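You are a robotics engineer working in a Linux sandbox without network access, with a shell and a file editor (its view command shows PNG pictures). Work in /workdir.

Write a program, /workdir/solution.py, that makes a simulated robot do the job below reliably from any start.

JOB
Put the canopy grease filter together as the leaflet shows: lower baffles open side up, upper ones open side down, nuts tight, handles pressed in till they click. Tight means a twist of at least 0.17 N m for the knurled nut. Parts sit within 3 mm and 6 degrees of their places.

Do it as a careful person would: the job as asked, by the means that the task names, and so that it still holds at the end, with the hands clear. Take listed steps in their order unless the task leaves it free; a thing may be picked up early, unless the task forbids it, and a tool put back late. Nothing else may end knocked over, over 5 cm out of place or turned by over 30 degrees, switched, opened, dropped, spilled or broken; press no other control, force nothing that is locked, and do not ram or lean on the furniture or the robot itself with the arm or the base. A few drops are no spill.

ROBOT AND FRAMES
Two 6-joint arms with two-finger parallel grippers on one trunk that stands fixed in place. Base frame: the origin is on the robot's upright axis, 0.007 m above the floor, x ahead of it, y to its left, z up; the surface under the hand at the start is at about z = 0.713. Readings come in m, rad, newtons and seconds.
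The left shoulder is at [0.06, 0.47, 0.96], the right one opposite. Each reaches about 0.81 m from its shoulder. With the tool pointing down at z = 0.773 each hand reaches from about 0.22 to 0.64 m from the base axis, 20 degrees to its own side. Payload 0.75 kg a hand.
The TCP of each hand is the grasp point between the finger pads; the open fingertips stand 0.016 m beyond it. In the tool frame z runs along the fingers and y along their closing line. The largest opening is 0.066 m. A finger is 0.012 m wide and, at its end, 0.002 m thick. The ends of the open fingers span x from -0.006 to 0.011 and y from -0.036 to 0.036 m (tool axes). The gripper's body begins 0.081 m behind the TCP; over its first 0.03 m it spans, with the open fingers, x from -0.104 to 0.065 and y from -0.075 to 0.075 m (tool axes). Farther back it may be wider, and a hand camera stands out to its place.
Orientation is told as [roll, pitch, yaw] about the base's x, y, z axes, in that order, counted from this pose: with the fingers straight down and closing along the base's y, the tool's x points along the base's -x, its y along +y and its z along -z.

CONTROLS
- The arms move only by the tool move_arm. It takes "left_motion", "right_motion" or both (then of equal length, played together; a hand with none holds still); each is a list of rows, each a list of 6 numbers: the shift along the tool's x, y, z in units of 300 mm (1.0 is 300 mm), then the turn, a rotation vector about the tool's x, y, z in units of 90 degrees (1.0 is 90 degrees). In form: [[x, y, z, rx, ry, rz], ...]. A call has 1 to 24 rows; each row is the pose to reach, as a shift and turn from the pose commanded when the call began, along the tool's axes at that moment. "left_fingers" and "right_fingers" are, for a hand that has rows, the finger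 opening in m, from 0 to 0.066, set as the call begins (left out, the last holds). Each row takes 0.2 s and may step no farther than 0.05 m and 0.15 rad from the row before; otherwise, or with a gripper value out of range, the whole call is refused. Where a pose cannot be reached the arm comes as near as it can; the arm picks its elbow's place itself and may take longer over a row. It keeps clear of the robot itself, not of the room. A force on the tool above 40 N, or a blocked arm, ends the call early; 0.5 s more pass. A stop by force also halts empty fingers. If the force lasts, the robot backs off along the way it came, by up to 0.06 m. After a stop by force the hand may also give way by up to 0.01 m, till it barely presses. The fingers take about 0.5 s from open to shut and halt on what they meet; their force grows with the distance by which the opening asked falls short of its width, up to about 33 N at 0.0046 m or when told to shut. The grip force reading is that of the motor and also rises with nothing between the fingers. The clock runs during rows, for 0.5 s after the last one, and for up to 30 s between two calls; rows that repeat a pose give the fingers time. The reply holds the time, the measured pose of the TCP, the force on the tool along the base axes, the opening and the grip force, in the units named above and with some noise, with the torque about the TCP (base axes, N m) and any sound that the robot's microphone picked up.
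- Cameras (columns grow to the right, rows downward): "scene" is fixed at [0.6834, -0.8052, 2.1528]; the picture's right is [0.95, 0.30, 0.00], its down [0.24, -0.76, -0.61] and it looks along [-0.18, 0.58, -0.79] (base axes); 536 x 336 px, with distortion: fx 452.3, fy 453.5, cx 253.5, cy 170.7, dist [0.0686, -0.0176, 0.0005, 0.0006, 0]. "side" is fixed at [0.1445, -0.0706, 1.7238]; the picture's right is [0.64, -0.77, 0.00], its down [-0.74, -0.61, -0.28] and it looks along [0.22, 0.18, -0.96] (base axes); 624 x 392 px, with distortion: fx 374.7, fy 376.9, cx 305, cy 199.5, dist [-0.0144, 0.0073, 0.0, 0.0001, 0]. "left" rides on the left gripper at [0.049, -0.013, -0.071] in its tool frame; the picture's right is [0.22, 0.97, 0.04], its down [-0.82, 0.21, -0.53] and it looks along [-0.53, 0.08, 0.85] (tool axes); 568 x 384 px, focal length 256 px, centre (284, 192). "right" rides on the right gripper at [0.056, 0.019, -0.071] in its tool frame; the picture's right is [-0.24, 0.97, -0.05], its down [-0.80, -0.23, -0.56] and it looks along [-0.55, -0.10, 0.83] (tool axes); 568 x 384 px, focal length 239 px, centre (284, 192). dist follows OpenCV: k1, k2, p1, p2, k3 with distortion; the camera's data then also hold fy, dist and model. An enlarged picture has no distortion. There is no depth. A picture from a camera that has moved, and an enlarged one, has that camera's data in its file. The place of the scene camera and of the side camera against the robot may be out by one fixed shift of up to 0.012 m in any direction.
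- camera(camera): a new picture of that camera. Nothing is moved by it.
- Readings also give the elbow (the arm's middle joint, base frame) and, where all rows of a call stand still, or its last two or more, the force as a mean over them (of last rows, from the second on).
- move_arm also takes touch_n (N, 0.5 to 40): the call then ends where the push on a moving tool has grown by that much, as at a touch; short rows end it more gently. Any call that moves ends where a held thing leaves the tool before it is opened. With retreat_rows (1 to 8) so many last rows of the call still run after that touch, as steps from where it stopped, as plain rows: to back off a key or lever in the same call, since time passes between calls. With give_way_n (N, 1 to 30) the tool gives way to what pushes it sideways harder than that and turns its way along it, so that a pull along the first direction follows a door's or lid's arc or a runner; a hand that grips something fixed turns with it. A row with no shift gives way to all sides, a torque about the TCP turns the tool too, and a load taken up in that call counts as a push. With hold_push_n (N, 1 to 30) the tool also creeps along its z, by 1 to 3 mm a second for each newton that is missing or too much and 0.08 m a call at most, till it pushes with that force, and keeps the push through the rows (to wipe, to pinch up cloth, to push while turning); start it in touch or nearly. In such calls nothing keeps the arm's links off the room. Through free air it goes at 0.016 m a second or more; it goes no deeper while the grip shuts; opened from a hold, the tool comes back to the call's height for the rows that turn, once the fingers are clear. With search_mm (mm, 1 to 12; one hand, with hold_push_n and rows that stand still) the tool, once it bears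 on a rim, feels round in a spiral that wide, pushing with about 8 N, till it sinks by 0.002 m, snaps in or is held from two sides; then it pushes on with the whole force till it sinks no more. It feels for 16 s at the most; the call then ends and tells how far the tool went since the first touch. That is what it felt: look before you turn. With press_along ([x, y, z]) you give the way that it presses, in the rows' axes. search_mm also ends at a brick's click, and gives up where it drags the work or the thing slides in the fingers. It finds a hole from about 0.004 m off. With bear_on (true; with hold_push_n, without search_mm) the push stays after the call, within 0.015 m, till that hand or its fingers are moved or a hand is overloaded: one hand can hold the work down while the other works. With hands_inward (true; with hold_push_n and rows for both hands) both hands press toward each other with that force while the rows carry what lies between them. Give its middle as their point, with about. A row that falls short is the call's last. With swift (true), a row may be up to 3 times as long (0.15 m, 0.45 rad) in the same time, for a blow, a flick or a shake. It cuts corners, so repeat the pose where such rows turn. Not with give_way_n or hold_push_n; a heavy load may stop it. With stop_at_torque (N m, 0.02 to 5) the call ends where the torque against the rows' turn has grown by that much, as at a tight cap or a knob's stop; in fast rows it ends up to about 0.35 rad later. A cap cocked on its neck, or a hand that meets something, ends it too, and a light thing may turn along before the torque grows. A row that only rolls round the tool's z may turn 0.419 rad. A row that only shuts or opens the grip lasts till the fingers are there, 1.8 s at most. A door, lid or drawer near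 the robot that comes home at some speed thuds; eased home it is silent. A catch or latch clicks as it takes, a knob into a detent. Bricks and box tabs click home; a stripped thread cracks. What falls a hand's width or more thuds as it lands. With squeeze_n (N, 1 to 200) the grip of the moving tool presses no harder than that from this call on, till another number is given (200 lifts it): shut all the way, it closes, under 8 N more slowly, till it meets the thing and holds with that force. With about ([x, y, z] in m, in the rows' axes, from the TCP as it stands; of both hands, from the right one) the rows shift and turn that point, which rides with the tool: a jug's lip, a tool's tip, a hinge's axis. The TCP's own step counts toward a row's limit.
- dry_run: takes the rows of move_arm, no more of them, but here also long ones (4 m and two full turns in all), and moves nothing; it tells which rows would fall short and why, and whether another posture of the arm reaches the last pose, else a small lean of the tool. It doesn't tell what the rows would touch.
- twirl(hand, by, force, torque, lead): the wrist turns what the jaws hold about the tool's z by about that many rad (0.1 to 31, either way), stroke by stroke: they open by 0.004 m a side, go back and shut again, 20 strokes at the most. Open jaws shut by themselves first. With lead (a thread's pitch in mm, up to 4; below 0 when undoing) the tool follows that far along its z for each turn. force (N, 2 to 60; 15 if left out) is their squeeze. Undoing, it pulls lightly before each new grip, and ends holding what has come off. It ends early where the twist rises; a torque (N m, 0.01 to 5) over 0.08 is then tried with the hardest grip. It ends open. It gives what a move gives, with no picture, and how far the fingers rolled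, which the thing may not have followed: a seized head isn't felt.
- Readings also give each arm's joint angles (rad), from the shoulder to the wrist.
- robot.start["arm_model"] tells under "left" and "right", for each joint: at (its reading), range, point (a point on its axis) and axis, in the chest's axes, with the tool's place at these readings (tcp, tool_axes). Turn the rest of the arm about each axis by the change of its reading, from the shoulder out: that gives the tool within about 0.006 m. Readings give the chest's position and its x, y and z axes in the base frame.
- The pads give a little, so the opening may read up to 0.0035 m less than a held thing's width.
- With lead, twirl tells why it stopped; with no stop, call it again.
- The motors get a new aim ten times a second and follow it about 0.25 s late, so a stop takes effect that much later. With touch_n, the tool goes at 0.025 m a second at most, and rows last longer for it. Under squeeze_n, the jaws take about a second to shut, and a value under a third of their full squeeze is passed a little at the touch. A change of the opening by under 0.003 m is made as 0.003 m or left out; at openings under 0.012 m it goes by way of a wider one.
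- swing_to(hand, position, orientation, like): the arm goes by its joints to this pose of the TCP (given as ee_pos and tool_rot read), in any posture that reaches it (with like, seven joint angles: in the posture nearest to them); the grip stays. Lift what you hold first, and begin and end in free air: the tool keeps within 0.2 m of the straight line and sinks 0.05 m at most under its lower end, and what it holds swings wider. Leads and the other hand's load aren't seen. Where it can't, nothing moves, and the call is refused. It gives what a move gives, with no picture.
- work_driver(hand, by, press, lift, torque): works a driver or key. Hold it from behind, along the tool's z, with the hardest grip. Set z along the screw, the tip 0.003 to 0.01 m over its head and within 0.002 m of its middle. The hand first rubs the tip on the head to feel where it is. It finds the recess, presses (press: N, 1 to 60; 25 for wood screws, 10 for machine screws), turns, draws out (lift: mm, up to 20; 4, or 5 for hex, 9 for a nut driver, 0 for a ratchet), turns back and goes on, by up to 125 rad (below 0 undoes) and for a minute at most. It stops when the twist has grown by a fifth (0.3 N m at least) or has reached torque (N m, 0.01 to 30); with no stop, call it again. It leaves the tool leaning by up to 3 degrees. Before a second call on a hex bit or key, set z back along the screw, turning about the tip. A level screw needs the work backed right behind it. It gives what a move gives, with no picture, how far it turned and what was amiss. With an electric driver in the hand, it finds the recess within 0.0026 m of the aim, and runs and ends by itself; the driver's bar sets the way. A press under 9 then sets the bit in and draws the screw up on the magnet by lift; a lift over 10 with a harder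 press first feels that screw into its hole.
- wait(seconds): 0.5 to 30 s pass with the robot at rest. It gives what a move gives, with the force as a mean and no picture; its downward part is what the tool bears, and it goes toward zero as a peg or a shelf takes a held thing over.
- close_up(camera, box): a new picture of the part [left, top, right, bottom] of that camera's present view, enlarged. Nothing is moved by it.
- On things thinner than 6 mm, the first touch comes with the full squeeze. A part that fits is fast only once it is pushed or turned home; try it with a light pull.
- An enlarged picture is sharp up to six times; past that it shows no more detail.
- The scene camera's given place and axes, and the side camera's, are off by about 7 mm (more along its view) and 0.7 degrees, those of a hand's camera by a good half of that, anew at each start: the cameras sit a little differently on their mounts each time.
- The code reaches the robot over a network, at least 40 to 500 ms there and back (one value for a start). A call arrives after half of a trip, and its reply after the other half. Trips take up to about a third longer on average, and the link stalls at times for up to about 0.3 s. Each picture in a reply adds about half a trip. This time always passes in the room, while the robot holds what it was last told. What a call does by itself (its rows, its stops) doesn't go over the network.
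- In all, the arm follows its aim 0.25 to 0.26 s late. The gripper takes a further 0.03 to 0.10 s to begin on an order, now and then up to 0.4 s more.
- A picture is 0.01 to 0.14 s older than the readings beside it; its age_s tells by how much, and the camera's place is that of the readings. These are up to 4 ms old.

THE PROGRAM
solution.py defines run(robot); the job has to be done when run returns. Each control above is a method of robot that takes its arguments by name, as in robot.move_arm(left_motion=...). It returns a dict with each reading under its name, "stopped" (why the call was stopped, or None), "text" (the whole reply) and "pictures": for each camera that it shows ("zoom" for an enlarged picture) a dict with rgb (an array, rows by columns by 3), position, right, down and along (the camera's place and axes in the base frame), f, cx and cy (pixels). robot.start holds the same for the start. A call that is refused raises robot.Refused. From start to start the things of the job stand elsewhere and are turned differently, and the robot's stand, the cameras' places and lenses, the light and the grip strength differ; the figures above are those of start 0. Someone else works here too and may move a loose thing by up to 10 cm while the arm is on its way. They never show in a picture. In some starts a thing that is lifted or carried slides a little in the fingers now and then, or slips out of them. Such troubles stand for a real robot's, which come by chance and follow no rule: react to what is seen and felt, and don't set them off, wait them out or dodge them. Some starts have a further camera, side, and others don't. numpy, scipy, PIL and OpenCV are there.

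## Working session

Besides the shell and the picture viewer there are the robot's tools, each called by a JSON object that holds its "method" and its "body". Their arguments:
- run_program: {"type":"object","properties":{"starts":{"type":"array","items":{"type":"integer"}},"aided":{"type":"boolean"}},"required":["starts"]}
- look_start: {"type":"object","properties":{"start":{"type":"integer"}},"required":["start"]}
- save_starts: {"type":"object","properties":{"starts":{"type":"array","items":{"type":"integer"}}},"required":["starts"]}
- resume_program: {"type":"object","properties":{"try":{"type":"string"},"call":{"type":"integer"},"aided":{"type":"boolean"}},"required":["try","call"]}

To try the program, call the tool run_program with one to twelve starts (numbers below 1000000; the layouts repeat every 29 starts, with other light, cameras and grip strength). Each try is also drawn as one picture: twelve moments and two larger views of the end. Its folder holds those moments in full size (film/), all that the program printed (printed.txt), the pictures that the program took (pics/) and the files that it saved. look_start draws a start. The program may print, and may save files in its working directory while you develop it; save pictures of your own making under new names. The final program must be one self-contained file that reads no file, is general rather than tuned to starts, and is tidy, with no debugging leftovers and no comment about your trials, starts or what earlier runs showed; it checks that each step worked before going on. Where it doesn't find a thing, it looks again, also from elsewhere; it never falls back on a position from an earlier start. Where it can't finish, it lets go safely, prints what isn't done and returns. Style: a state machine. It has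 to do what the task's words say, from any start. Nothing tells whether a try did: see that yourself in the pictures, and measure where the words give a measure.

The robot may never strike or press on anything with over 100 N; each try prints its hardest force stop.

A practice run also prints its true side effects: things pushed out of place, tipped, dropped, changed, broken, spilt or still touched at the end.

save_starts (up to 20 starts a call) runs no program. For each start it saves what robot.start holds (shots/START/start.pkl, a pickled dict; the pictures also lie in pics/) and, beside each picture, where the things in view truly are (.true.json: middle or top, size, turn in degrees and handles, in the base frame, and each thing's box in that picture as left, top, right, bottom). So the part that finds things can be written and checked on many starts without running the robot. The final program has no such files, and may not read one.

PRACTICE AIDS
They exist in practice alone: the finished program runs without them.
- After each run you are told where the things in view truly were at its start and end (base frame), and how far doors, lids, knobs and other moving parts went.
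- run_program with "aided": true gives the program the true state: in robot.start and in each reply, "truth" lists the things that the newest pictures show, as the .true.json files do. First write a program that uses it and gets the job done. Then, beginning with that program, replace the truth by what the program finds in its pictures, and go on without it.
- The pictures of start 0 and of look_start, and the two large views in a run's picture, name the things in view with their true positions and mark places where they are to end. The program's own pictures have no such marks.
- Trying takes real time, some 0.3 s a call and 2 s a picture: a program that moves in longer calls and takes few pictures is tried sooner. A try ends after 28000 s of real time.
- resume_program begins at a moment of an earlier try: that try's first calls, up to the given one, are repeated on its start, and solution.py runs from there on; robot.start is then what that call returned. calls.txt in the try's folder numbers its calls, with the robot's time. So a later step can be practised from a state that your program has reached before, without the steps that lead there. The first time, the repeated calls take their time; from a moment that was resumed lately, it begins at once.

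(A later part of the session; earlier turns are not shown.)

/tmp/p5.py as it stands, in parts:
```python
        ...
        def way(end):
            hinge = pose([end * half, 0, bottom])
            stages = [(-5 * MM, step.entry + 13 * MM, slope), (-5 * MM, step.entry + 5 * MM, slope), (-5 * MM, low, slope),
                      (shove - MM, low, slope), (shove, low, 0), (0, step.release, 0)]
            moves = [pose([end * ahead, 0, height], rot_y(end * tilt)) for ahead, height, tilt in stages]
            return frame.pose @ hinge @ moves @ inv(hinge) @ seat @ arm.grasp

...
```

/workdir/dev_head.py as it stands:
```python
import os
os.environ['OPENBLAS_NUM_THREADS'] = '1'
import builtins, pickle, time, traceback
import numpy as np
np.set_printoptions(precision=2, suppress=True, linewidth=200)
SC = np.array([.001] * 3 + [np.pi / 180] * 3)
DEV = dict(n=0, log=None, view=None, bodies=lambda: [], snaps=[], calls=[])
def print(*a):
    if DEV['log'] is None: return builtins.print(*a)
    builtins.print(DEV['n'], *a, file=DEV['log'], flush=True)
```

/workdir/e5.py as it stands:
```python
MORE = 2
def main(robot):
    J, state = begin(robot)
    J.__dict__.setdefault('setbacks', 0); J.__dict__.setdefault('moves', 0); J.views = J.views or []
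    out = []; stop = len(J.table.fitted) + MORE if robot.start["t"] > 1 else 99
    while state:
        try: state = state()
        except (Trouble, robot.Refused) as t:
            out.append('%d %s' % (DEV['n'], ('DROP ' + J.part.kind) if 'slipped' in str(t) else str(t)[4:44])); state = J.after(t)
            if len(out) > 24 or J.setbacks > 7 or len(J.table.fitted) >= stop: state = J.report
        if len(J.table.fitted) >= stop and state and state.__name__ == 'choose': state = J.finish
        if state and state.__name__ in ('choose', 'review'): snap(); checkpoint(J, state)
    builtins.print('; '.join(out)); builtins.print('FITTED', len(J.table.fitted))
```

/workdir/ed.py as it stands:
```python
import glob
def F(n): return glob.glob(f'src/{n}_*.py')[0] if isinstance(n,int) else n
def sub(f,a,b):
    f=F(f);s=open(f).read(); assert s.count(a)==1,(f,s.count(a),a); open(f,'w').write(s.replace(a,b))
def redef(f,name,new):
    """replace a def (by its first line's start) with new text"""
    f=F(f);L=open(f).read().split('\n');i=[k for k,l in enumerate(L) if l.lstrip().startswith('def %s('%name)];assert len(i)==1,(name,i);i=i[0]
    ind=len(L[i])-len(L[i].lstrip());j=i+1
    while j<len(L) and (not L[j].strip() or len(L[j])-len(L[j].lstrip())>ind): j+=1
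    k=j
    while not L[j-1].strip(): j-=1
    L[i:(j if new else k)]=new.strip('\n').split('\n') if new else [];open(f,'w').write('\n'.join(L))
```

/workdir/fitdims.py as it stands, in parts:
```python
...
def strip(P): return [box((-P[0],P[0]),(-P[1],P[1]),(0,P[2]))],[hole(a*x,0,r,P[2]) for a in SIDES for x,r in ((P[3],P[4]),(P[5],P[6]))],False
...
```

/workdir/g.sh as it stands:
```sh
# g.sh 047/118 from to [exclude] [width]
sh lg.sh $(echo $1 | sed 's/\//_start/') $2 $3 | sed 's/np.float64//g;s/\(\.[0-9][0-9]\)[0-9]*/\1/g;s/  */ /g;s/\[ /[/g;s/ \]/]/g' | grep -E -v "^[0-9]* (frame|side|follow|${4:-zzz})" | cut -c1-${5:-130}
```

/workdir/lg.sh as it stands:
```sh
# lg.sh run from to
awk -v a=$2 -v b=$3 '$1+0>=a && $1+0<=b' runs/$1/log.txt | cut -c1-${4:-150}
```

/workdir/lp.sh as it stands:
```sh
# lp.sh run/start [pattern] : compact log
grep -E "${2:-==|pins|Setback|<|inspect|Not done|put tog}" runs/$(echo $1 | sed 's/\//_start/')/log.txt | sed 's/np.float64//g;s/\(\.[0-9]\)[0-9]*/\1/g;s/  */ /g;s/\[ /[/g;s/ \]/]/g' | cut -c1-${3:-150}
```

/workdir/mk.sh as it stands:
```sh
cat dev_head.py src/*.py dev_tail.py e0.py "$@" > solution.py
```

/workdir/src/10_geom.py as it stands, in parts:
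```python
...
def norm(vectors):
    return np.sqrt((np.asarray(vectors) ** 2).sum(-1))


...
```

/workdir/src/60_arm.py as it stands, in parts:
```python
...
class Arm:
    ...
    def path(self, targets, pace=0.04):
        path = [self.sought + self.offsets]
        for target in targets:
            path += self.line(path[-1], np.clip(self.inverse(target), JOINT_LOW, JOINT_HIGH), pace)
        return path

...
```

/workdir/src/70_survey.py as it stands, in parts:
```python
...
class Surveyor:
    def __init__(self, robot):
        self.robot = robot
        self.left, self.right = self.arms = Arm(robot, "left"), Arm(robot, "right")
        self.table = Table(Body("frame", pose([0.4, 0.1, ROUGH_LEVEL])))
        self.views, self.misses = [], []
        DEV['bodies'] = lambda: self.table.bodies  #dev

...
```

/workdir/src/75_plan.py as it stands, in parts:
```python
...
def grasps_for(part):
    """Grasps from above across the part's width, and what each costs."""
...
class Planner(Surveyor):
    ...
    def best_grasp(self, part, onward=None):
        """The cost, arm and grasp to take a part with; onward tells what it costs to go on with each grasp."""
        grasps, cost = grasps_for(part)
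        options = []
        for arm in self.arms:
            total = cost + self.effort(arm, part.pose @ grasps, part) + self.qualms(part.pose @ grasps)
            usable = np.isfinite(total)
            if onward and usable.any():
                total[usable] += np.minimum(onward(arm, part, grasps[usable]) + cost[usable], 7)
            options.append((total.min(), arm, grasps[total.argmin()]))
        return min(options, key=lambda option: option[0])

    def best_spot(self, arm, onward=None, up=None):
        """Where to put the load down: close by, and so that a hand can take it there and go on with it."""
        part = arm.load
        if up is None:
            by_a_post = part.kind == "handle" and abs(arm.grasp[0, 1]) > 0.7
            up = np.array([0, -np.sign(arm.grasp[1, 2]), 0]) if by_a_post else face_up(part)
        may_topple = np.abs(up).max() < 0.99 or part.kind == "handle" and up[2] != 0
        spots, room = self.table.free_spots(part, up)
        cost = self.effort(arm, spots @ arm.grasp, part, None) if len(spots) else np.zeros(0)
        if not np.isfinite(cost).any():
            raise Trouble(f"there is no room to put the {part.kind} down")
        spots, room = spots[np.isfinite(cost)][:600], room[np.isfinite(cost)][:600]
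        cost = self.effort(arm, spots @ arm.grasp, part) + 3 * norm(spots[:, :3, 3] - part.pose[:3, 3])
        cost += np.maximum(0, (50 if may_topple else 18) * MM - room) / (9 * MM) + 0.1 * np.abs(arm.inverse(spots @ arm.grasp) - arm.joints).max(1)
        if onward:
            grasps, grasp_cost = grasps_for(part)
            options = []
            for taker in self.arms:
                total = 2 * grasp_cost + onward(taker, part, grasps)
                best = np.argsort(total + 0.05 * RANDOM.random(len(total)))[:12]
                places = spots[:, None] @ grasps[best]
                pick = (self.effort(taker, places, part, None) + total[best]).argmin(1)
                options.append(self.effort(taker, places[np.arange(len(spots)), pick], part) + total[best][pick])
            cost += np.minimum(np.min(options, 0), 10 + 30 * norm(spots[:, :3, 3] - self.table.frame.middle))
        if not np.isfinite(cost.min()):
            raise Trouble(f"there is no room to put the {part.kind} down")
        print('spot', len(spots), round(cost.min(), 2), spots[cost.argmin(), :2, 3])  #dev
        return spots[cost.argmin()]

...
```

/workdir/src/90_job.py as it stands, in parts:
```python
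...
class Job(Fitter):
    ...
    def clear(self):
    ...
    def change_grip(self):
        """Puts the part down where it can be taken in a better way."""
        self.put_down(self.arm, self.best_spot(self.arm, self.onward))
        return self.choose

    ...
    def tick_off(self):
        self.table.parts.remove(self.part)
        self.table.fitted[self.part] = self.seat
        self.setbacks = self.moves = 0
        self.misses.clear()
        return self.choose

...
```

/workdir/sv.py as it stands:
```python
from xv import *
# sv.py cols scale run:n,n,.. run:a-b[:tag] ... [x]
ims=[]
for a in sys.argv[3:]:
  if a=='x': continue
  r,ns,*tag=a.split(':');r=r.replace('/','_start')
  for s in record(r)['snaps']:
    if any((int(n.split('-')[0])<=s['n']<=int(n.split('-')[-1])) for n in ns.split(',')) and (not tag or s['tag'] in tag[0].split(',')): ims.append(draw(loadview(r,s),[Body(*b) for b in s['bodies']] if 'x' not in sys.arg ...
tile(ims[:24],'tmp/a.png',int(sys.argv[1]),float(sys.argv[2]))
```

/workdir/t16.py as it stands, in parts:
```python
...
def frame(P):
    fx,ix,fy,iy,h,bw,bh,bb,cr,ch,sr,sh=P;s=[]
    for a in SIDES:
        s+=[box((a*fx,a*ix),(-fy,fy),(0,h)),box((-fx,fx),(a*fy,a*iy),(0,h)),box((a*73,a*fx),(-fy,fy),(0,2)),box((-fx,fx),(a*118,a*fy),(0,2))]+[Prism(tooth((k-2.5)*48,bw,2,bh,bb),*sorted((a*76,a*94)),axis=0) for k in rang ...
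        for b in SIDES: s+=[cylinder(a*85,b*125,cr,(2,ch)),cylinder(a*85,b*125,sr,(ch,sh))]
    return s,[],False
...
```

```bash
cd /workdir && sh lp.sh 057/50 '==|Setback|Not done|put tog|tight|found' | tail -70
```

```text
294 == fetch combs 2.0 left [0.2 -0.0] [0. 0. 12.] [0. 0. -1.]
327 == fetch combs 4.9 right [0.5 -0.0] [0. 0. 8.] [-0.5 0. -0.8]
361 == fetch upper baffles 1.1 left [0.2 0.4] [0. 0. 5.3] [-0.1 0. 0.9]
386 == fetch upper baffles 1.1 left [0.2 0.3] [0. 0. 5.3] [-0.1 0. 0.9]
409 == fetch upper baffles 3.5 left [0.2 0.5] [0. 0. 9.7] [0.1 0.1 0.9]
422 Setback: the frame is not where it was
447 found baffle [398.7 -7.7 41.6] 7 [0. 0.0 -1.]
447 == fetch upper baffles 2.0 left [0.4 -0.0] [0. 0. 5.3] [0. 0. 1.]
477 Setback: the baffle does not lie in its seat
492 found baffle [436.6 103.3 31.1] 30 [0.0 -0. -1.]
507 found nut [580.5 77.8 5.2] -29 [-0.0 0.7 0.6]
507 == fetch upper baffles 1.0 left [0.4 0.1] [0. 0. 5.3] [0. 0. 1.]
529 Setback: the baffle does not lie in its seat
545 found baffle [430.6 99.3 30.7] 30 [-0.0 0. -1.]
561 == fetch upper baffles 1.0 left [0.4 0.1] [0. 0. 5.3] [0. 0. 1.]
587 == fetch upper baffles 7.0 left [0.3 0.3] [0. 0. 10.3] [0. 0. 1.]
602 == fetch upper baffles 1.5 right [0.2 0.0] [0. 0. 5.3] [-0.3 -0. 0.9]
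629 == fetch clamp strips 2.4 left [0.5 0.4] [0. 0. 1.8] [0.1 0. -0.9]
665 == fetch clamp strips 2.9 left [0.5 0.4] [0. 0. 2.7] [0.3 -0. -0.9]
698 == fetch nuts 14.5 left [0.6 0.0] [-0.9 3.3 5.8] [0.3 0.0 -0.9]
712 == fetch nuts 0.4 left [0.6 0.2] [-3.0 -1.7 3.] [0. 0. -1.]
793 tight [0.1 0.2 0.2 0.1 0.2 0.2 0.2 0.3] 0.0 0.0
795 == fetch nuts 0.0 left [0.5 0.3] [-3.0 -1.7 3.] [0. 0. -1.]
882 tight [0.1 0.1 0.0 0.1 0.1 0.2 0.2 0.2 0.3] 0.0 0.0
884 == fetch nuts 7.0 left [0.5 0.2] [-3.5 0. 3.] [0. 0. -1.]
903 == fetch nuts 0.0 right [0.3 0.0] [-3.5 0. 3.] [0. 0. -1.]
992 tight [0.0 0.0 0.0 0.0 0.1 0.2 0.2 0.3 0.2 0.3] 0.0 0.0
994 == pull left [-105. -65. 0.] []
1010 == pull right [-5. -25. 0.] []
1025 == fetch nuts 4.2 left [0.5 0.0] [0. -5.9 6.7] [0.3 -0.9 -0.1]
1034 Setback: the fingers don't get round the nut
1047 found nut [580.3 69.7 5.0] 2 [-0. -0. 1.]
1047 == fetch nuts 7.8 left [0.5 0.0] [0. 0. 3.3] [0.4 -0.2 -0.8]
1061 == fetch nuts 7.0 left [0.4 0.0] [0. 0. 3.] [0.1 -0.0 -0.9]
1077 == fetch nuts 7.0 left [0.4 0.0] [0. 0. 3.] [0.1 -0.0 -0.9]
1096 == fetch nuts 7.0 left [0.4 0.0] [0. 0. 3.] [0.1 -0.0 -0.9]
1115 == fetch nuts 7.0 left [0.4 0.0] [0. 0. 3.] [-0.0 -0.1 -0.9]
1131 == fetch nuts 7.0 left [0.4 0.0] [0. 0. 3.] [-0.1 -0.0 -0.9]
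1151 == fetch nuts 7.1 left [0.4 0.0] [0. 0. 3.] [-0. -0.1 -0.9]
1167 == fetch nuts 7.0 left [0.4 0.0] [0. 0. 3.] [0.0 -0.1 -0.9]
1184 == fetch nuts 7.0 left [0.4 0.0] [0. 0. 3.] [-0.1 -0.0 -0.9]
1202 == fetch nuts 7.0 left [0.4 0.1] [-3.5 0. 3.] [0. 0. -1.]
1219 == fetch nuts 7.0 left [0.4 0.0] [0. 0. 3.] [0.1 0. -0.9]
1236 == fetch nuts 7.2 left [0.4 0.0] [0. 0. 3.] [0.3 0. -0.9]
1250 == fetch nuts 7.2 left [0.4 0.0] [0. 0. 3.] [0.3 0.1 -0.9]
1267 == fetch nuts 7.0 left [0.4 0.0] [0. 0. 3.] [0.1 0.1 -0.9]
1283 == fetch nuts 7.0 left [0.4 0.0] [0. 0. 3.] [0.0 0.1 -0.9]
1299 == fetch nuts 7.0 left [0.4 0.0] [0. 0. 3.] [-0.0 0.1 -0.9]
1314 == fetch nuts 7.0 left [0.4 0.0] [0. 0. 3.] [-0.1 0. -0.9]
1332 == fetch nuts 7.0 left [0.4 0.0] [-3.5 0. 3.] [0. 0. -1.]
1349 == fetch nuts 7.0 left [0.4 0.0] [-3.3 -0.9 3.] [0. 0. -1.]
1365 == fetch nuts 7.0 left [0.4 0.0] [0. 0. 3.] [0.1 0.0 -0.9]
1384 == fetch nuts 7.0 left [0.4 0.1] [-3.5 0. 3.] [0. 0. -1.]
1402 == fetch nuts 7.0 left [0.4 0.0] [3.3 -0.9 3.] [0. 0. -1.]
1422 == fetch nuts 7.0 left [0.4 0.0] [-3.5 0. 3.] [0. 0. -1.]
1438 == fetch nuts 7.0 left [0.4 0.1] [-3.5 0. 3.] [0. 0. -1.]
1455 == fetch nuts 7.0 left [0.4 0.0] [-3.5 0. 3.] [0. 0. -1.]
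1472 == fetch nuts 7.0 left [0.4 0.0] [0. 0. 3.] [0.1 0. -0.9]
1489 == fetch nuts 7.0 left [0.4 0.0] [0. 0. 3.] [0.1 0. -0.9]
1503 == fetch nuts 7.0 left [0.4 0.0] [0. 0. 3.] [0.1 0.0 -0.9]
1517 == fetch nuts 7.0 left [0.4 0.0] [-3.5 0. 3.] [0. 0. -1.]
1536 == fetch nuts 7.0 left [0.4 0.0] [0. 0. 3.] [0.1 0.0 -0.9]
1555 == fetch nuts 7.0 left [0.4 0.0] [0. 0. 3.] [0.1 0.1 -0.9]
1568 == fetch nuts 7.0 left [0.4 0.0] [0. 0. 3.] [0.0 0.1 -0.9]
1590 == fetch nuts 7.0 left [0.4 0.0] [-3.5 0. 3.] [0. 0. -1.]
1608 == fetch nuts 7.0 left [0.4 0.0] [-3.5 0. 3.] [0. 0. -1.]
1623 == fetch nuts 7.0 left [0.4 0.0] [-3.5 0. 3.] [0. 0. -1.]
1637 == fetch nuts 7.0 left [0.4 0.0] [0. 0. 3.] [-0.1 -0.1 -0.9]
1655 == fetch nuts 7.0 left [0.4 0.0] [0. 0. 3.] [-0.0 -0.1 -0.9]
1671 Not done: 1 of the nuts, 2 of the handles
```

```bash
cd /workdir && cat > /tmp/p2.py <<'E'
import sys;sys.path.insert(0,'.')
from ed import *
sub(75,'''onward tells what it costs to go on with each grasp."""
        grasps, cost = grasps_for(part)
        options = []''','''onward tells what it costs to go on with each grasp.
        A change of grip is always a way to go on, but a dearer one each time that the arm has tried it."""
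        grasps, cost = grasps_for(part)
        options = []''')
sub(75,"+ cost[usable], 7)","+ cost[usable], 7 + 1.5 * self.changes.count(arm))")
sub(75,"            cost += np.minimum(np.min(options, 0), 10 + 30 * norm(spots[:, :3, 3] - self.table.frame.middle))\n",
"""            farthest = np.max([norm(spots[:, :3, 3] - taker.shoulder) for taker in self.arms], 0)
            cost += np.minimum(np.min(options, 0), 14 + 30 * (farthest - farthest.min()))
""")
sub(70,"self.views, self.misses = [], []","self.views, self.misses, self.changes = [], [], []")
sub(90,'''better way."""
''','''better way."""
        self.changes.append(self.arm)
''')
sub(90,'''        self.misses.clear()
''','''        self.misses, self.changes = [], []
''')
sub('e5.py',"J.views = J.views or []","J.views = J.views or []; J.__dict__.setdefault('changes', [])")
E
python /tmp/p2.py; ls runs/057_start50/ck | sort -n | tr '\n' ' '; cat e0.py; cat resume.txt | tail -3
```

```text
95.pkl 120.pkl 147.pkl 165.pkl 191.pkl 206.pkl 236.pkl 251.pkl 276.pkl 294.pkl 327.pkl 361.pkl 386.pkl 409.pkl 431.pkl 447.pkl 479.pkl 507.pkl 531.pkl 561.pkl 587.pkl 602.pkl 629.pkl 665.pkl 698.pkl 712.pkl 795.pkl 884.pkl 903.pkl 994.pkl 1010.pkl 1025.pkl 1036.pkl 1047.pkl 1061.pkl 1077.pkl 1096.pkl 1115.pkl 1131.pkl 1151.pkl 1167.pkl 1184.pkl 1202.pkl 1219.pkl 1236.pkl 1250.pkl 1267.pkl 1283.pkl 1299.pkl 1314.pkl 1332.pkl 1349.pkl 1365.pkl 1384.pkl 1402.pkl 1422.pkl 1438.pkl 1455.pkl 1472.pkl 1489.pkl 1503.pkl 1517.pkl 1536.pkl 1555.pkl 1568.pkl 1590.pkl 1608.pkl 1623.pkl 1637.pkl 1655.pkl 1670.pkl RESUME = None
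def checkpoint(J, state):
    J.views = []
    for a in J.arms: a.masks = {}; a.lens.rgb = a.lens.tone = None
    keep = [(b, b.shape) for b in J.table.bodies]
    for b, _ in keep: b.shape = None
    os.makedirs('ck', exist_ok=True)
    class P(pickle.Pickler):
        def persistent_id(s, o):
            if isinstance(o, type) and o.__name__ in globals() and globals()[o.__name__] is o and o.__module__ == Job.__module__: return o.__name__
    import gzip
    P(gzip.open('ck/%d.pkl' % (DEV['n'] + DEV.get('n0', 0)), 'wb', 1)).dump((J, state.__name__))
    for b, s in keep: b.shape = s
def restore(f):
    import gzip
    class U(pickle.Unpickler):
        def persistent_load(s, n): return type('S', (), dict(__new__=lambda c, *a: object.__new__(c))) if n == 'Step' else globals()[n]
    J, name = U(gzip.open(f)).load()
    for b in J.table.bodies + [J.part or J.table.frame]: b.shape = SHAPES[b.kind]; b.__dict__.setdefault('reliefs', {}); b.__dict__.setdefault('clicked', False)
    J.__dict__.setdefault('misses', [])
    DEV['J'] = J
    J.step = next((s for s in STEPS if len(J.free_seats(s))), None)
    for a in J.arms: a.__dict__.setdefault('last_load', None)
    DEV['bodies'] = lambda: J.table.bodies; DEV['n0'] = int(f.split('/')[-1][:-4])
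    return J, getattr(J, name)
def begin(robot):
    if robot.start['t'] > 1: return restore(open('/workdir/resume.txt').read().strip())
    J = DEV['J'] = Job(robot); return J, J.prepare
def st(arm, t=''):
    r = arm.reply; n = arm.name
    print(t, 'tip', apply(inv(DEV['J'].table.frame.pose) @ arm.pose, [0, 0, .016]) / MM, 'F', r[n + '_ft_force'], 'T', r[n + '_wrist_torque'], 'w', r[n + '_grip_width'], r[n + '_grip_force'], 'roll', round(arm.readings[5], 2))
def begin(robot):
    if robot.start['t'] > 1:
        best = None
        for f in open('/workdir/resume.txt').read().split():
            J, s = restore(f)
            d = sum(norm(a.forward(a.readings)[:3, 3] - robot.start[a.name + '_ee_pos']) for a in J.arms)
            if best is None or d < best[0]: best = d, f
        print('resume', best)
        return restore(best[1])
    J = DEV['J'] = Job(robot); return J, J.prepare
def loosen_test(J, arm, nut, seat, friction):
    if not DEV.get('loosen'): return
    DEV['loosen'] -= 1
    J.regrip_nut(arm, nut, seat, 0.8 * TIP[0])
    for sign, count in ((1, 30), (-1, 8)):
        T = []; q = arm.joints[5]
        for k in range(count):
            arm.roll(0.05 if sign > 0 else -0.02); T.append((arm.twist, arm.joints[5] - q))
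        print('test', sign, np.array(T).T)
    J.pull_tight(arm, friction)
def peek(J, arm, seat):
    if not DEV.get('peek'): return
    v = arm.look(); before = J.table.frame.pose; J.sees_frame(v); out = []
    for h in (0, 5.3):
        b = Body(arm.load.kind, J.table.frame.pose @ raised(seat, h * MM))
        s, _ = locate([v], [b], Unknown(b, spread([1, 1, .4], [.2, .2, .3])), (), 500)
        out.append((s, J.misfit(b, seat).mean(0) / MM))
    print('peek', max(out, key=lambda o: o[0])[1], np.array([o[0] for o in out]), 'hand', apply(inv(J.table.frame.pose @ seat), arm.tip) / MM)
    J.table.set_frame(before)
/workdir/runs/055_start26/ck/533.pkl
```

```bash
cd /workdir && printf '/workdir/runs/057_start50/ck/409.pkl\n/workdir/runs/057_start50/ck/1025.pkl\n/workdir/runs/057_start53/ck/232.pkl\n' > resume.txt && sh mk.sh e5.py
```

```text
(no output)
```

{"method": "resume_program", "body": {"try": "057_start50", "call": 409}}

```text
start 50: the program ran to its end; ended at 961 s after 86 calls; force stops 0; side effects: none; picture: runs/059_start50/film.png
truly, at the start (base frame, m): 
truly, at the end (base frame, m): filter frame middle [0.374, 0.194, 0.75], turned -82.0 degrees; baffle middle [0.381, 0.147, 0.735], turned -82.0 degrees; baffle middle [0.388, 0.099, 0.735], turned -82.0 degrees; baffle middle [0.366, 0.241, 0.735], turned -83.0 degrees; baffle middle [0.374, 0.194, 0.735], turned -82.0 degrees; baffle middle [0.361, 0.289, 0.735], turned -82.0 degrees; baffle middle [0.365, 0.265, 0.754], turned 98.0 degrees; baffle middle [0.378, 0.17, 0.754], turned 98.0 degrees; baffle middle [0.37, 0.217, 0.754], turned 98.0 degrees; baffle middle [0.384, 0.123, 0.754], turned 98.0 degrees; spacer comb middle [0.29, 0.182, 0.751], turned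 -82.0 degrees; clamp bar middle [0.505, 0.478, 0.728], turned -87.0 degrees; spacer comb middle [0.458, 0.206, 0.751], turned -82.0 degrees; clamp bar middle [0.546, 0.488, 0.728], turned -90.0 degrees; filter handle middle [0.529, 0.196, 0.746], turned 94.0 degrees; filter handle middle [0.611, 0.493, 0.73], turned 153.0 degrees

FITTED 11
calls 86 real 164 cpu 27
```

```bash
cd /workdir && sh g.sh 059/50 0 90 'confirm|take|perch' 150 | head -40
```

```text
0 resume ((0.00), '/workdir/runs/057_start50/ck/409.pkl')
0 == fetch upper baffles 3.52 left [0.24 0.53] [0. 0. 9.77] [0.17 0.14 0.98]
13 load [0.56 0.75] 0.27 [0.57 -0.71 3.12 -6.74 -1.99 0.28]
13 draw out 37.06 [13.11 15.76 -5.41 15.76 -23.93]
16 load [0.73 0.71] 0.26 [-0.83 0.35 0.65 -0.47 -0.13 0.39]
19 lower (1, array([1.26, 0.13])) [-0.78 1.85 0.19 -0.77 0.92 -0.02] 2.3
20 load [0.87 0.83] 0.28 [-0.67 0.09 -0.1 -0.24 -0.87 0.15]
20 in [-0.74 1.61 1.66 -0.71 1.22 -1.55]
29 inspect baffle 0.73 0 [0.53 1.17 0.04 0.53 0.29 0.02] 0.3
29 == drag baffle [0.38 0.36] 0.56
38 dragged [-10. 20. 0.] [-4.44 15.34 -0.1] 9.2
51 review 0.05 5
51 guesses [0.84 0.65 0.58 0.56 0.56 0.47]
51 found baffle [369.04 376.18 5.17] -170 [0. 0. -1.]
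51 baffle 0.89 | 0.65
51 == fetch upper baffles 1.09 left [0.37 0.38] [0. 0. 5.3] [0. 0. 1.]
59 load [0.92] 0.30 [-0.39 0.03 0.16 0.1 -0.3 -0.03]
61 load [0.83 0.81] 0.28 [-0.42 -0.2 -0.37 -0.18 -0.21 0.03]
64 lower (1, array([1.03, 0.44])) [0.95 -3.51 8. 0.99 -0.71 5.54] 14.2
65 load [0.35 0.69] 0.28 [1.02 0. -0.49 -0.1 -4.23 0.32]
65 in [-1.08 -3.78 15.32 -0.36 -0.37 -0.92]
67 load [0.77 0.81] 0.29 [1.41 0.5 1.61 0.17 -1.43 0.59]
71 lower (2, array([1.34, 0.55])) [-0.03 -1.11 7.02 -0.03 -1.53 5.71] 13.8
72 load [0.68 0.81] 0.30 [0.19 0.03 -0.16 0.17 2.78 -0.42]
72 in [-0.89 -0.49 2.2 -0.71 -2.25 10.35]
74 load [0.88 0.82] 0.30 [-0.2 -0.01 -0.03 0.01 -0.14 0.19]
76 lower (0, array([1.24, 0.16])) [-1.2 -0.21 0.51 -1.2 0.35 0.38] 4.1
77 load [0.88 0.82] 0.30 [-0.8 0.06 -0.12 -0.05 -0.59 -0.09]
77 in [-0.74 -0.01 1.31 -0.73 0.11 -0.61]
85 inspect baffle 0.72 0 [0.3 0.41 0.19 0.3 -0.31 0.18] 0.0
86 Not done: 2 of the clamp strips, 4 of the nuts, 2 of the handles
```

{"method": "resume_program", "body": {"try": "057_start53", "call": 232}}

```text
start 53: the program ran to its end; ended at 660 s after 96 calls; force stops 0; side effects: none; picture: runs/060_start53/film.png
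truly, at the start (base frame, m): 
truly, at the end (base frame, m): 
2 comb is not where it was
FITTED 7
calls 96 real 157 cpu 35
```

{"method": "resume_program", "body": {"try": "057_start50", "call": 1025}}

```text
start 50: the program ran to its end; ended at 3738 s after 970 calls; force stops 0; side effects: gf handle2 is still touched; picture: runs/061_start50/film.png
truly, at the start (base frame, m): 
truly, at the end (base frame, m): filter frame middle [0.352, -0.037, 0.75], turned -60.0 degrees; baffle middle [0.376, -0.078, 0.735], turned -60.0 degrees; baffle middle [0.401, -0.12, 0.735], turned -60.0 degrees; baffle middle [0.329, 0.005, 0.735], turned -60.0 degrees; baffle middle [0.352, -0.037, 0.735], turned -60.0 degrees; baffle middle [0.304, 0.046, 0.735], turned -60.0 degrees; baffle middle [0.388, -0.098, 0.754], turned -60.0 degrees; baffle middle [0.364, -0.057, 0.754], turned 120.0 degrees; baffle middle [0.34, -0.016, 0.754], turned 120.0 degrees; baffle middle [0.316, 0.025, 0.754], turned -60.0 degrees; spacer comb middle [0.279, -0.079, 0.751], turned -60.0 degrees; clamp bar middle [0.279, -0.079, 0.765], turned -60.0 degrees; spacer comb middle [0.426, 0.006, 0.751], turned -60.0 degrees; clamp bar middle [0.426, 0.005, 0.765], turned 120.0 degrees; filter handle middle [0.531, 0.196, 0.746], turned 96.0 degrees; filter handle middle [0.428, 0.007, 0.786], turned 120.0 degrees
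4 nut is not where it was; 223 handle's pins don't find their holes; 312 handle's pins don't find their holes; 400 handle's pins don't find their holes; 505 handle's pins don't find their holes; 611 handle's pins don't find their holes; 721 handle's pins don't find their holes; 846 handle's pins don't find their holes; 970 handle's pins don't find their holes
FITTED 17
calls 970 real 2219 cpu 88
```

```bash
cd /workdir; sh lp.sh 061/50 '==|Setback|tight|found|pins|side|take' 170 | head -90
```

```text
0 == fetch nuts 4.2 left [0.5 0.0] [0. -5.9 6.7] [0.3 -0.9 -0.1]
4 Setback: the nut is not where it was
19 found nut [578.7 76.5 5.1] 0 [0. 0. 1.]
19 == fetch nuts 7.7 left [0.5 0.0] [0. 0. 3.3] [0.4 -0.2 -0.8]
30 take left nut room 15.8 (5, array([0.6, 0.4])) (0, array([0.8, 0.3])) w 22.8 2.8 [0.6 0.4 -0.2 -0.1 -0.0 0.0]
37 == fetch nuts 8.1 right [0.5 0.0] [0. 0. 3.] [0.0 0.3 -0.9]
47 take right nut room 11.6 (2, array([0.6, 0.4])) (2, array([0.6, 0.5])) w 22.1 -0.6 [-0.2 -1.3 1.4 -0.3 0.1 -0.2]
55 == fetch nuts 0.0 right [0.5 -0.1] [-3.0 1.7 3.] [0. 0. -1.]
61 take right nut room 15.0 (1, array([0.8, 1.9])) (0, array([0.8, 0.7])) w 22.8 3.6 [0.6 0.7 0.5 0.2 -0.3 -0.1]
132 tight [0.2 0.2 0.3 0.3] 0.0 0.0
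134 == fetch handles 7.0 left [0.6 0.4] [0. -3.7 22.2] [-0.1 -0.9 0.]
143 take left handle room 15.8 (1, array([1.8, 1.2])) (0, array([0.9, 0.2])) w 10.9 4.6 [2.8 0.3 -0.1 -0.0 -0.3 0.0]
153 == fetch handles 3.6 left [0.5 0.4] [35. 0.3 1.1] [0. -0.7 -0.6]
162 take left handle room 11.9 (1, array([1.9, 3.])) (2, array([1.5, 0.])) w 10.9 0.0 [-0.8 -0.2 0.3 -0.2 -0.1 0.1]
169 side 0.6 1140
169 pins [0.7 0.7] [0.0 -0.4 0.7 1.3 0.1 -0.2] [0.5 -0.8 8.2 0.5 -0.8 8.1]
175 side 0.6 908
175 pins [0.6 0.7] [-0.1 -0.4 0.6 0.6 0.9 0.2] [-2.0 0.3 0.2 -2.0 -0.2 -0.2]
181 side 0.6 926
181 pins [0.7 0.7] [0. -0.0 0.0 -0.0 0.2 -0.0] [-0. -1.4 1.1 -0.0 -0.7 -0.0]
187 side 0.6 935
187 pins [0.7 0.7] [-0.0 -0.0 0.1 -0.2 0.1 0.0] [1.6 0.1 1.1 1.6 0.2 0.8]
193 side 0.6 921
193 pins [0.7 0.7] [-0.0 -0.0 -0. -0.0 -0.1 0.0] [-0.1 0.2 -0.1 -0.1 -0.1 -0.2]
199 side 0.6 930
199 pins [0.6 0.6] [-0.1 0.0 0.5 0.1 0.7 -0.0] [-1.8 -0.9 1.2 -1.9 0.3 -0.2]
205 side 0.6 914
205 pins [0.7 0.7] [0.0 0.0 -0.1 0.2 -0.1 -0.0] [-1.6 0.7 -0.3 -1.6 0.3 -0.1]
211 side 0.6 903
211 pins [0.7 0.7] [-0.0 -0.2 -0.0 -0.6 0.1 -0.2] [1.0 0.8 1.2 1.0 -0.9 0.6]
217 side 0.6 941
217 pins [0.7 0.7] [-0.0 0.0 0.3 0.1 0.4 -0.0] [1. -0.5 1.2 0.9 -1.4 0.6]
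223 side 0.6 878
223 pins [0.7 0.7] [0.0 0.0 -0.0 -0.0 -0.1 0.0] [-0.3 0.8 -0.5 -0.3 1.5 -0.0]
223 Setback: the handle's pins don't find their holes
243 found handle [534.9 50.2 4.5] -165 [0. 1. 0.]
243 == fetch handles 3.5 left [0.5 0.0] [35. 0.3 1.1] [0. -0.7 -0.6]
252 take left handle room 11.4 (1, array([0.0, 0.5])) (2, array([0.6, 0.7])) w 10.9 -0.2 [-0.3 -1.1 1.1 0.1 -0.2 -0.3]
258 side 0.6 1149
258 pins [0.7] [0.1 -0.1 0.6 1.1 -0.2 -0.5] [-1.0 0.3 12.9 -1.0 0.4 12.5]
264 side 0.6 913
264 pins [0.7 0.7] [-0.1 -0.3 0.2 0.7 0.2 -0.1] [-2.0 1.6 0.3 -2.0 1.1 0.0]
270 side 0.6 927
270 pins [0.7 0.7] [-0.0 -0.0 0.0 0.4 0.4 -0.0] [0.3 -1.0 1.2 0.3 -0.7 0.1]
276 side 0.6 935
276 pins [0.7 0.7] [-0.0 -0.1 0.2 -0.1 0.2 -0.1] [2.7 0.5 1.1 2.7 0.6 0.6]
282 side 0.6 934
282 pins [0.7 0.7] [-0.0 -0.1 0.3 -0.3 0.4 -0.2] [-0.4 -2.0 1.2 -0.4 -2.2 0.6]
288 side 0.6 916
288 pins [0.7 0.7] [0.0 0.2 -0.1 0.3 -0.0 0.2] [-1.2 1.7 0.2 -1.2 1.4 -0.1]
294 side 0.6 939
294 pins [0.7 0.7] [-0.0 0.0 0.2 -0.4 0.1 -0.1] [-1.2 -2.8 1.2 -1.2 -2.4 0.6]
300 side 0.6 920
300 pins [0.7 0.7] [-0.0 -0.1 -0.0 0.0 0.0 0.0] [-0.2 1.7 -0.0 -0.2 1.4 0.0]
306 side 0.6 892
306 pins [0.6 0.6] [-0.0 -0.1 0.3 -0.1 0.5 -0.2] [0.1 -0.8 1.2 0.1 -1.0 0.1]
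312 side 0.6 902
312 pins [0.7 0.7] [0.0 0.1 0.0 -0.0 -0.0 0.3] [2. 0.3 1.3 2. 0.8 0.8]
312 Setback: the handle's pins don't find their holes
332 found handle [442.5 153.4 4.4] -179 [0. 1. -0.]
332 == fetch handles 3.5 left [0.4 0.1] [35. 0.3 1.1] [0. -0.7 -0.6]
340 take left handle room 11.0 (1, array([1.0, 1.6])) (1, array([1.9, 1.9])) w 10.9 11.2 [2.0 -0.6 1.2 -0.0 -0.1 0.4]
346 side 0.6 1114
346 pins [0.7 0.7] [-0.1 -0.3 0.3 1.5 0.5 0.3] [0.1 -3.6 5.6 0.0 -2.6 5.6]
352 side 0.6 911
352 pins [0.7 0.7] [0.0 0.1 0.4 0.4 -0.2 0.5] [-2.4 -1.1 1.0 -2.4 -1.0 1.3]
358 side 0.6 935
358 pins [0.6 0.6] [0.0 -0.3 -0.3 0.2 0.5 -0.5] [1.8 -0.3 1.1 1.8 -1.0 0.6]
364 side 0.6 906
364 pins [0.7 0.7] [-0.0 -0.0 0.0 -0.0 0.0 -0.0] [-0.4 -0.8 1.0 -0.4 -0.3 0.3]
370 side 0.6 898
370 pins [0.6 0.6 0.6] [-0.0 0.1 0.1 0.2 0.2 -0.4] [-0.6 0.8 -0.2 -0.6 0.7 -0.9]
376 side 0.6 921
376 pins [0.6 0.6] [-0.1 -0.1 0.1 -0.7 0.0 0.1] [1.4 0.2 1.1 1.4 0.3 0.6]
382 side 0.6 906
382 pins [0.6 0.6] [0.0 0.0 0. 0.3 0.1 -0.1] [-0.3 0.5 -0.2 -0.3 0.1 -0.6]
388 side 0.6 902
388 pins [0.6 0.6] [0.0 0.0 -0.1 0.5 -0.1 0.2] [-1.8 1.4 0.6 -1.8 2.8 0.6]
394 side 0.6 936
394 pins [0.6 0.6] [0.0 0.1 0.0 -0.3 -0.1 0.0] [-0.2 -3.2 1.2 -0.2 -2.4 0.6]
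400 side 0.6 927
400 pins [0.7 0.7] [-0.0 -0.1 0.0 -0.1 0.0 -0.0] [1.6 0.1 1.1 1.6 -0.9 0.6]
400 Setback: the handle's pins don't find their holes
421 found handle [494.7 81.2 4.2] -175 [0. 1. 0.0]
434 == fetch handles 3.7 left [0.4 0.0] [35. 0.3 1.1] [0. -0.7 -0.6]
445 take left handle room 10.1 (2, array([1.1, 0.1])) (2, array([1.5, 1.2])) w 10.9 5.2 [1.7 -0.3 1.0 -0.3 0.0 -0.0]
451 side 0.7 1157
451 pins [0.7] [0.1 -0.0 0.4 1.2 0.4 -0.3] [-1.0 0.6 11.7 -1.0 1.0 11.]
457 side 0.6 906
457 pins [0.7 0.7] [-0.1 -0.3 0.0 0.9 0.1 -0.1] [-1.4 1.1 -0.1 -1.4 0.6 -0.3]
```

```bash
cd /workdir && cat > /tmp/pn.py <<'E'
import glob,re,sys,numpy as np
np.set_printoptions(precision=1,suppress=True,linewidth=200)
for f in sorted(sum([glob.glob(f'runs/{p}_start*/log.txt') for p in sys.argv[1:]],[])):
    cur=None
    for l in open(f):
        if '== fetch handles' in l or 'take' in l and 'handle' in l and cur:
            if cur and len(cur)>1: print(*cur)
            if '== fetch' in l:
                v=re.findall(r'\[(.*?)\]',l);post=abs(float(v[1].split()[0]))>30
                cur=[f[5:8]+'/'+f.split('start')[1][:-8]+':'+l.split()[0]+(' P' if post else ' B')+l.split()[5][0]]
            else: cur=cur[:1]
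        if ' pins [' in l and cur:
            p=np.array(re.findall(r'\[(.*?)\]',l)[2].split(),float).reshape(2,3)
            if p[:,2].mean()<4: cur.append('%.1f(%.1f,%.1f)'%(np.hypot(p[:,0],p[:,1]).max(),*p[:,2]))
        if 'Setback' in l and cur and len(cur)>1: cur.append(l.split('Setback: the')[1].strip()[:25]);print(*cur);cur=cur[:1]
    if cur and len(cur)>1: print(*cur)
E
python /tmp/pn.py 054 057 061
```

```text
054/147:927 Pl 1.1(-1.2,-0.7) 1.5(-0.2,0.5) 1.7(-0.8,-0.8) 0.6(-1.2,-1.1)
054/147:986 Bl 0.3(-4.4,-4.2)
054/152:1112 Pl 1.9(0.1,0.1) 1.0(-0.8,-0.7) 0.8(-0.9,-0.7) handle does not lie in it
054/152:1244 Bl 2.8(3.6,3.6) 0.9(-1.3,-1.1) re is no part left for th
054/152:1383 Bl 1.6(0.1,0.7) 1.4(-0.3,-1.0) 0.8(-1.6,-1.6)
054/154:1037 Bl 1.8(0.7,1.0) 1.6(1.7,1.3) 3.2(1.4,1.2) 3.1(1.6,0.9) 1.4(1.5,1.3) 2.6(1.7,1.5) 0.2(1.5,1.2) 2.2(-3.9,-3.7)
054/154:1108 Bl 0.6(-3.4,-3.4)
054/155:1138 Bl 0.3(-0.9,-0.7)
054/155:1165 Bl 1.2(-3.0,-2.8)
054/157:1067 Pl 3.0(0.2,-0.6) 2.6(0.5,0.8) 0.9(-0.1,-1.7) 2.5(0.2,0.3) 1.5(-1.4,-0.6) 1.7(0.3,-0.3) 1.5(-1.1,-1.4) 2.2(0.3,-0.7) 1.3(0.2,-0.6) handle's pins don't find 
054/157:1157 Pl 0.3(-0.7,-0.8)
054/157:1195 Bl 1.9(0.7,0.5) 2.0(0.9,1.0) 1.8(0.8,0.6) 1.2(-2.2,-1.9)
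054/160:864 Pl 0.9(-1.5,-1.4)
054/160:903 Bl 1.1(-2.4,-2.4)
054/161:875 Bl 1.2(-3.9,-0.3) 0.4(-6.0,-5.8)
054/162:915 Pl 1.5(0.5,0.8) 2.0(-0.9,0.1) 0.6(-2.1,-1.0)
054/162:964 Bl 0.9(-2.9,-3.5)
054/163:969 Bl 1.8(0.3,1.3) 0.7(-1.9,-2.0)
054/163:1003 Bl 1.5(-3.8,-4.6)
054/164:888 Bl 0.7(-2.5,-2.5)
054/164:919 Bl 1.3(-4.0,-5.3)
057/47:975 Bl 5.9(2.4,1.1) 1.1(-2.5,-2.3)
057/47:1002 Bl 2.3(0.5,0.2) 1.3(-3.3,-3.4)
057/49:944 Pl 1.7(1.5,0.6) 1.5(1.6,1.3) 0.5(0.3,0.7) 2.4(1.5,0.9) 1.3(0.1,0.9) 1.5(0.3,1.6) 1.3(0.1,0.5) 2.4(0.3,0.2) 1.8(0.1,0.2) handle's pins don't find 
057/49:1029 Pl 3.5(0.6,1.0) 2.2(0.5,-0.2) 1.5(0.2,1.0) 1.8(-0.7,-0.1) 1.4(0.5,-0.2) 1.5(0.4,0.2) 2.4(0.6,1.5) 3.0(0.4,0.4) 3.4(0.6,1.1) handle's pins don't find 
057/49:1111 Pl 0.6(-1.7,-1.9)
057/49:1158 Bl 0.5(-4.6,-3.6)
057/51:917 Bl 0.7(-3.8,-4.2)
057/51:943 Bl 1.2(-4.0,-3.6)
057/52:953 Pl 0.3(-1.6,-1.5)
057/52:996 Bl 1.9(0.8,0.5) 2.0(0.8,-0.1) 2.0(1.0,0.7) 2.5(0.1,1.4) 1.5(-2.1,-2.2)
057/54:839 Bl 0.4(-2.8,-3.1)
057/54:868 Bl 1.1(-3.2,-2.5)
057/55:954 Bl 1.0(-1.8,-2.4)
057/55:983 Bl 1.0(-1.2,-0.7) 1.5(-5.2,-5.9)
057/56:952 Bl 1.2(-2.8,-2.4)
057/56:980 Bl 0.5(-5.4,-5.3)
057/57:1133 Bl 5.8(2.5,2.9) 1.6(-1.8,-1.5)
057/57:1163 Bl 1.9(-0.8,-0.5) 1.4(0.1,-0.5) 1.5(-1.1,-1.0) 2.2(0.2,-0.1) 1.3(-2.2,-1.8)
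061/50:153 Pl 2.1(0.3,-0.3) 1.4(1.2,-0.1) 1.6(1.2,0.8) 0.3(-0.2,-0.2) 2.1(1.3,-0.2) 1.8(-0.3,-0.1) 1.4(1.3,0.6) 1.8(1.2,0.7) 1.6(-0.6,-0.0) handle's pins don't find 
061/50:243 Pl 2.6(0.3,0.0) 1.1(1.2,0.1) 2.8(1.1,0.7) 2.3(1.3,0.6) 2.1(0.3,-0.2) 3.1(1.2,0.7) 1.8(-0.1,0.1) 1.1(1.3,0.1) 2.2(1.3,0.9) handle's pins don't find 
061/50:332 Pl 2.7(1.0,1.3) 2.1(1.1,0.7) 0.9(1.1,0.3) 1.1(-0.3,-1.0) 1.5(1.1,0.7) 0.7(-0.2,-0.7) 3.4(0.7,0.6) 3.2(1.2,0.7) 1.9(1.1,0.7) handle's pins don't find 
061/50:434 Pl 1.8(-0.2,-0.4) 1.0(1.2,-0.5) 0.7(0.0,-0.4) 1.1(-0.1,-0.2) 1.0(1.2,0.4) 1.1(0.2,-0.3) 2.3(1.1,0.5) 1.1(1.3,-0.1) 0.9(0.3,0.2) handle's pins don't find 
061/50:541 Pl 2.0(0.4,0.2) 1.1(1.2,0.6) 0.8(1.1,0.5) 3.0(1.4,0.7) 1.7(0.8,0.3) 2.6(1.6,0.8) 2.5(0.5,0.6) 1.9(1.4,0.9) 2.3(1.3,0.6) handle's pins don't find 
061/50:651 Pl 2.4(0.5,-0.1) 2.1(1.1,0.6) 0.7(0.2,-0.1) 1.9(1.2,0.6) 2.2(0.3,-0.2) 2.4(1.0,1.1) 2.6(0.5,-0.1) 2.2(1.1,0.7) 1.0(0.7,0.0) handle's pins don't find 
061/50:776 Pl 2.9(1.4,0.8) 0.3(-0.1,-0.5) 2.7(1.2,0.6) 1.3(-0.3,-0.5) 0.8(-0.7,-0.9) 1.5(1.3,-0.1) 2.3(1.3,0.7) 2.1(0.2,-0.1) 1.6(-0.9,-0.7) handle's pins don't find 
061/50:901 Pl 1.5(-0.9,-0.9) 3.3(1.1,0.4) 4.4(1.5,0.5) 1.6(1.2,0.5) 0.5(-0.3,-0.5) 1.6(-0.0,-0.4) 2.4(1.3,0.8) 1.5(-0.4,-0.8) 2.0(1.2,0.9) handle's pins don't find 
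```

```bash
cd /workdir && python sv.py 2 1.4 061/50:186-193
```

```text
(no output)
```

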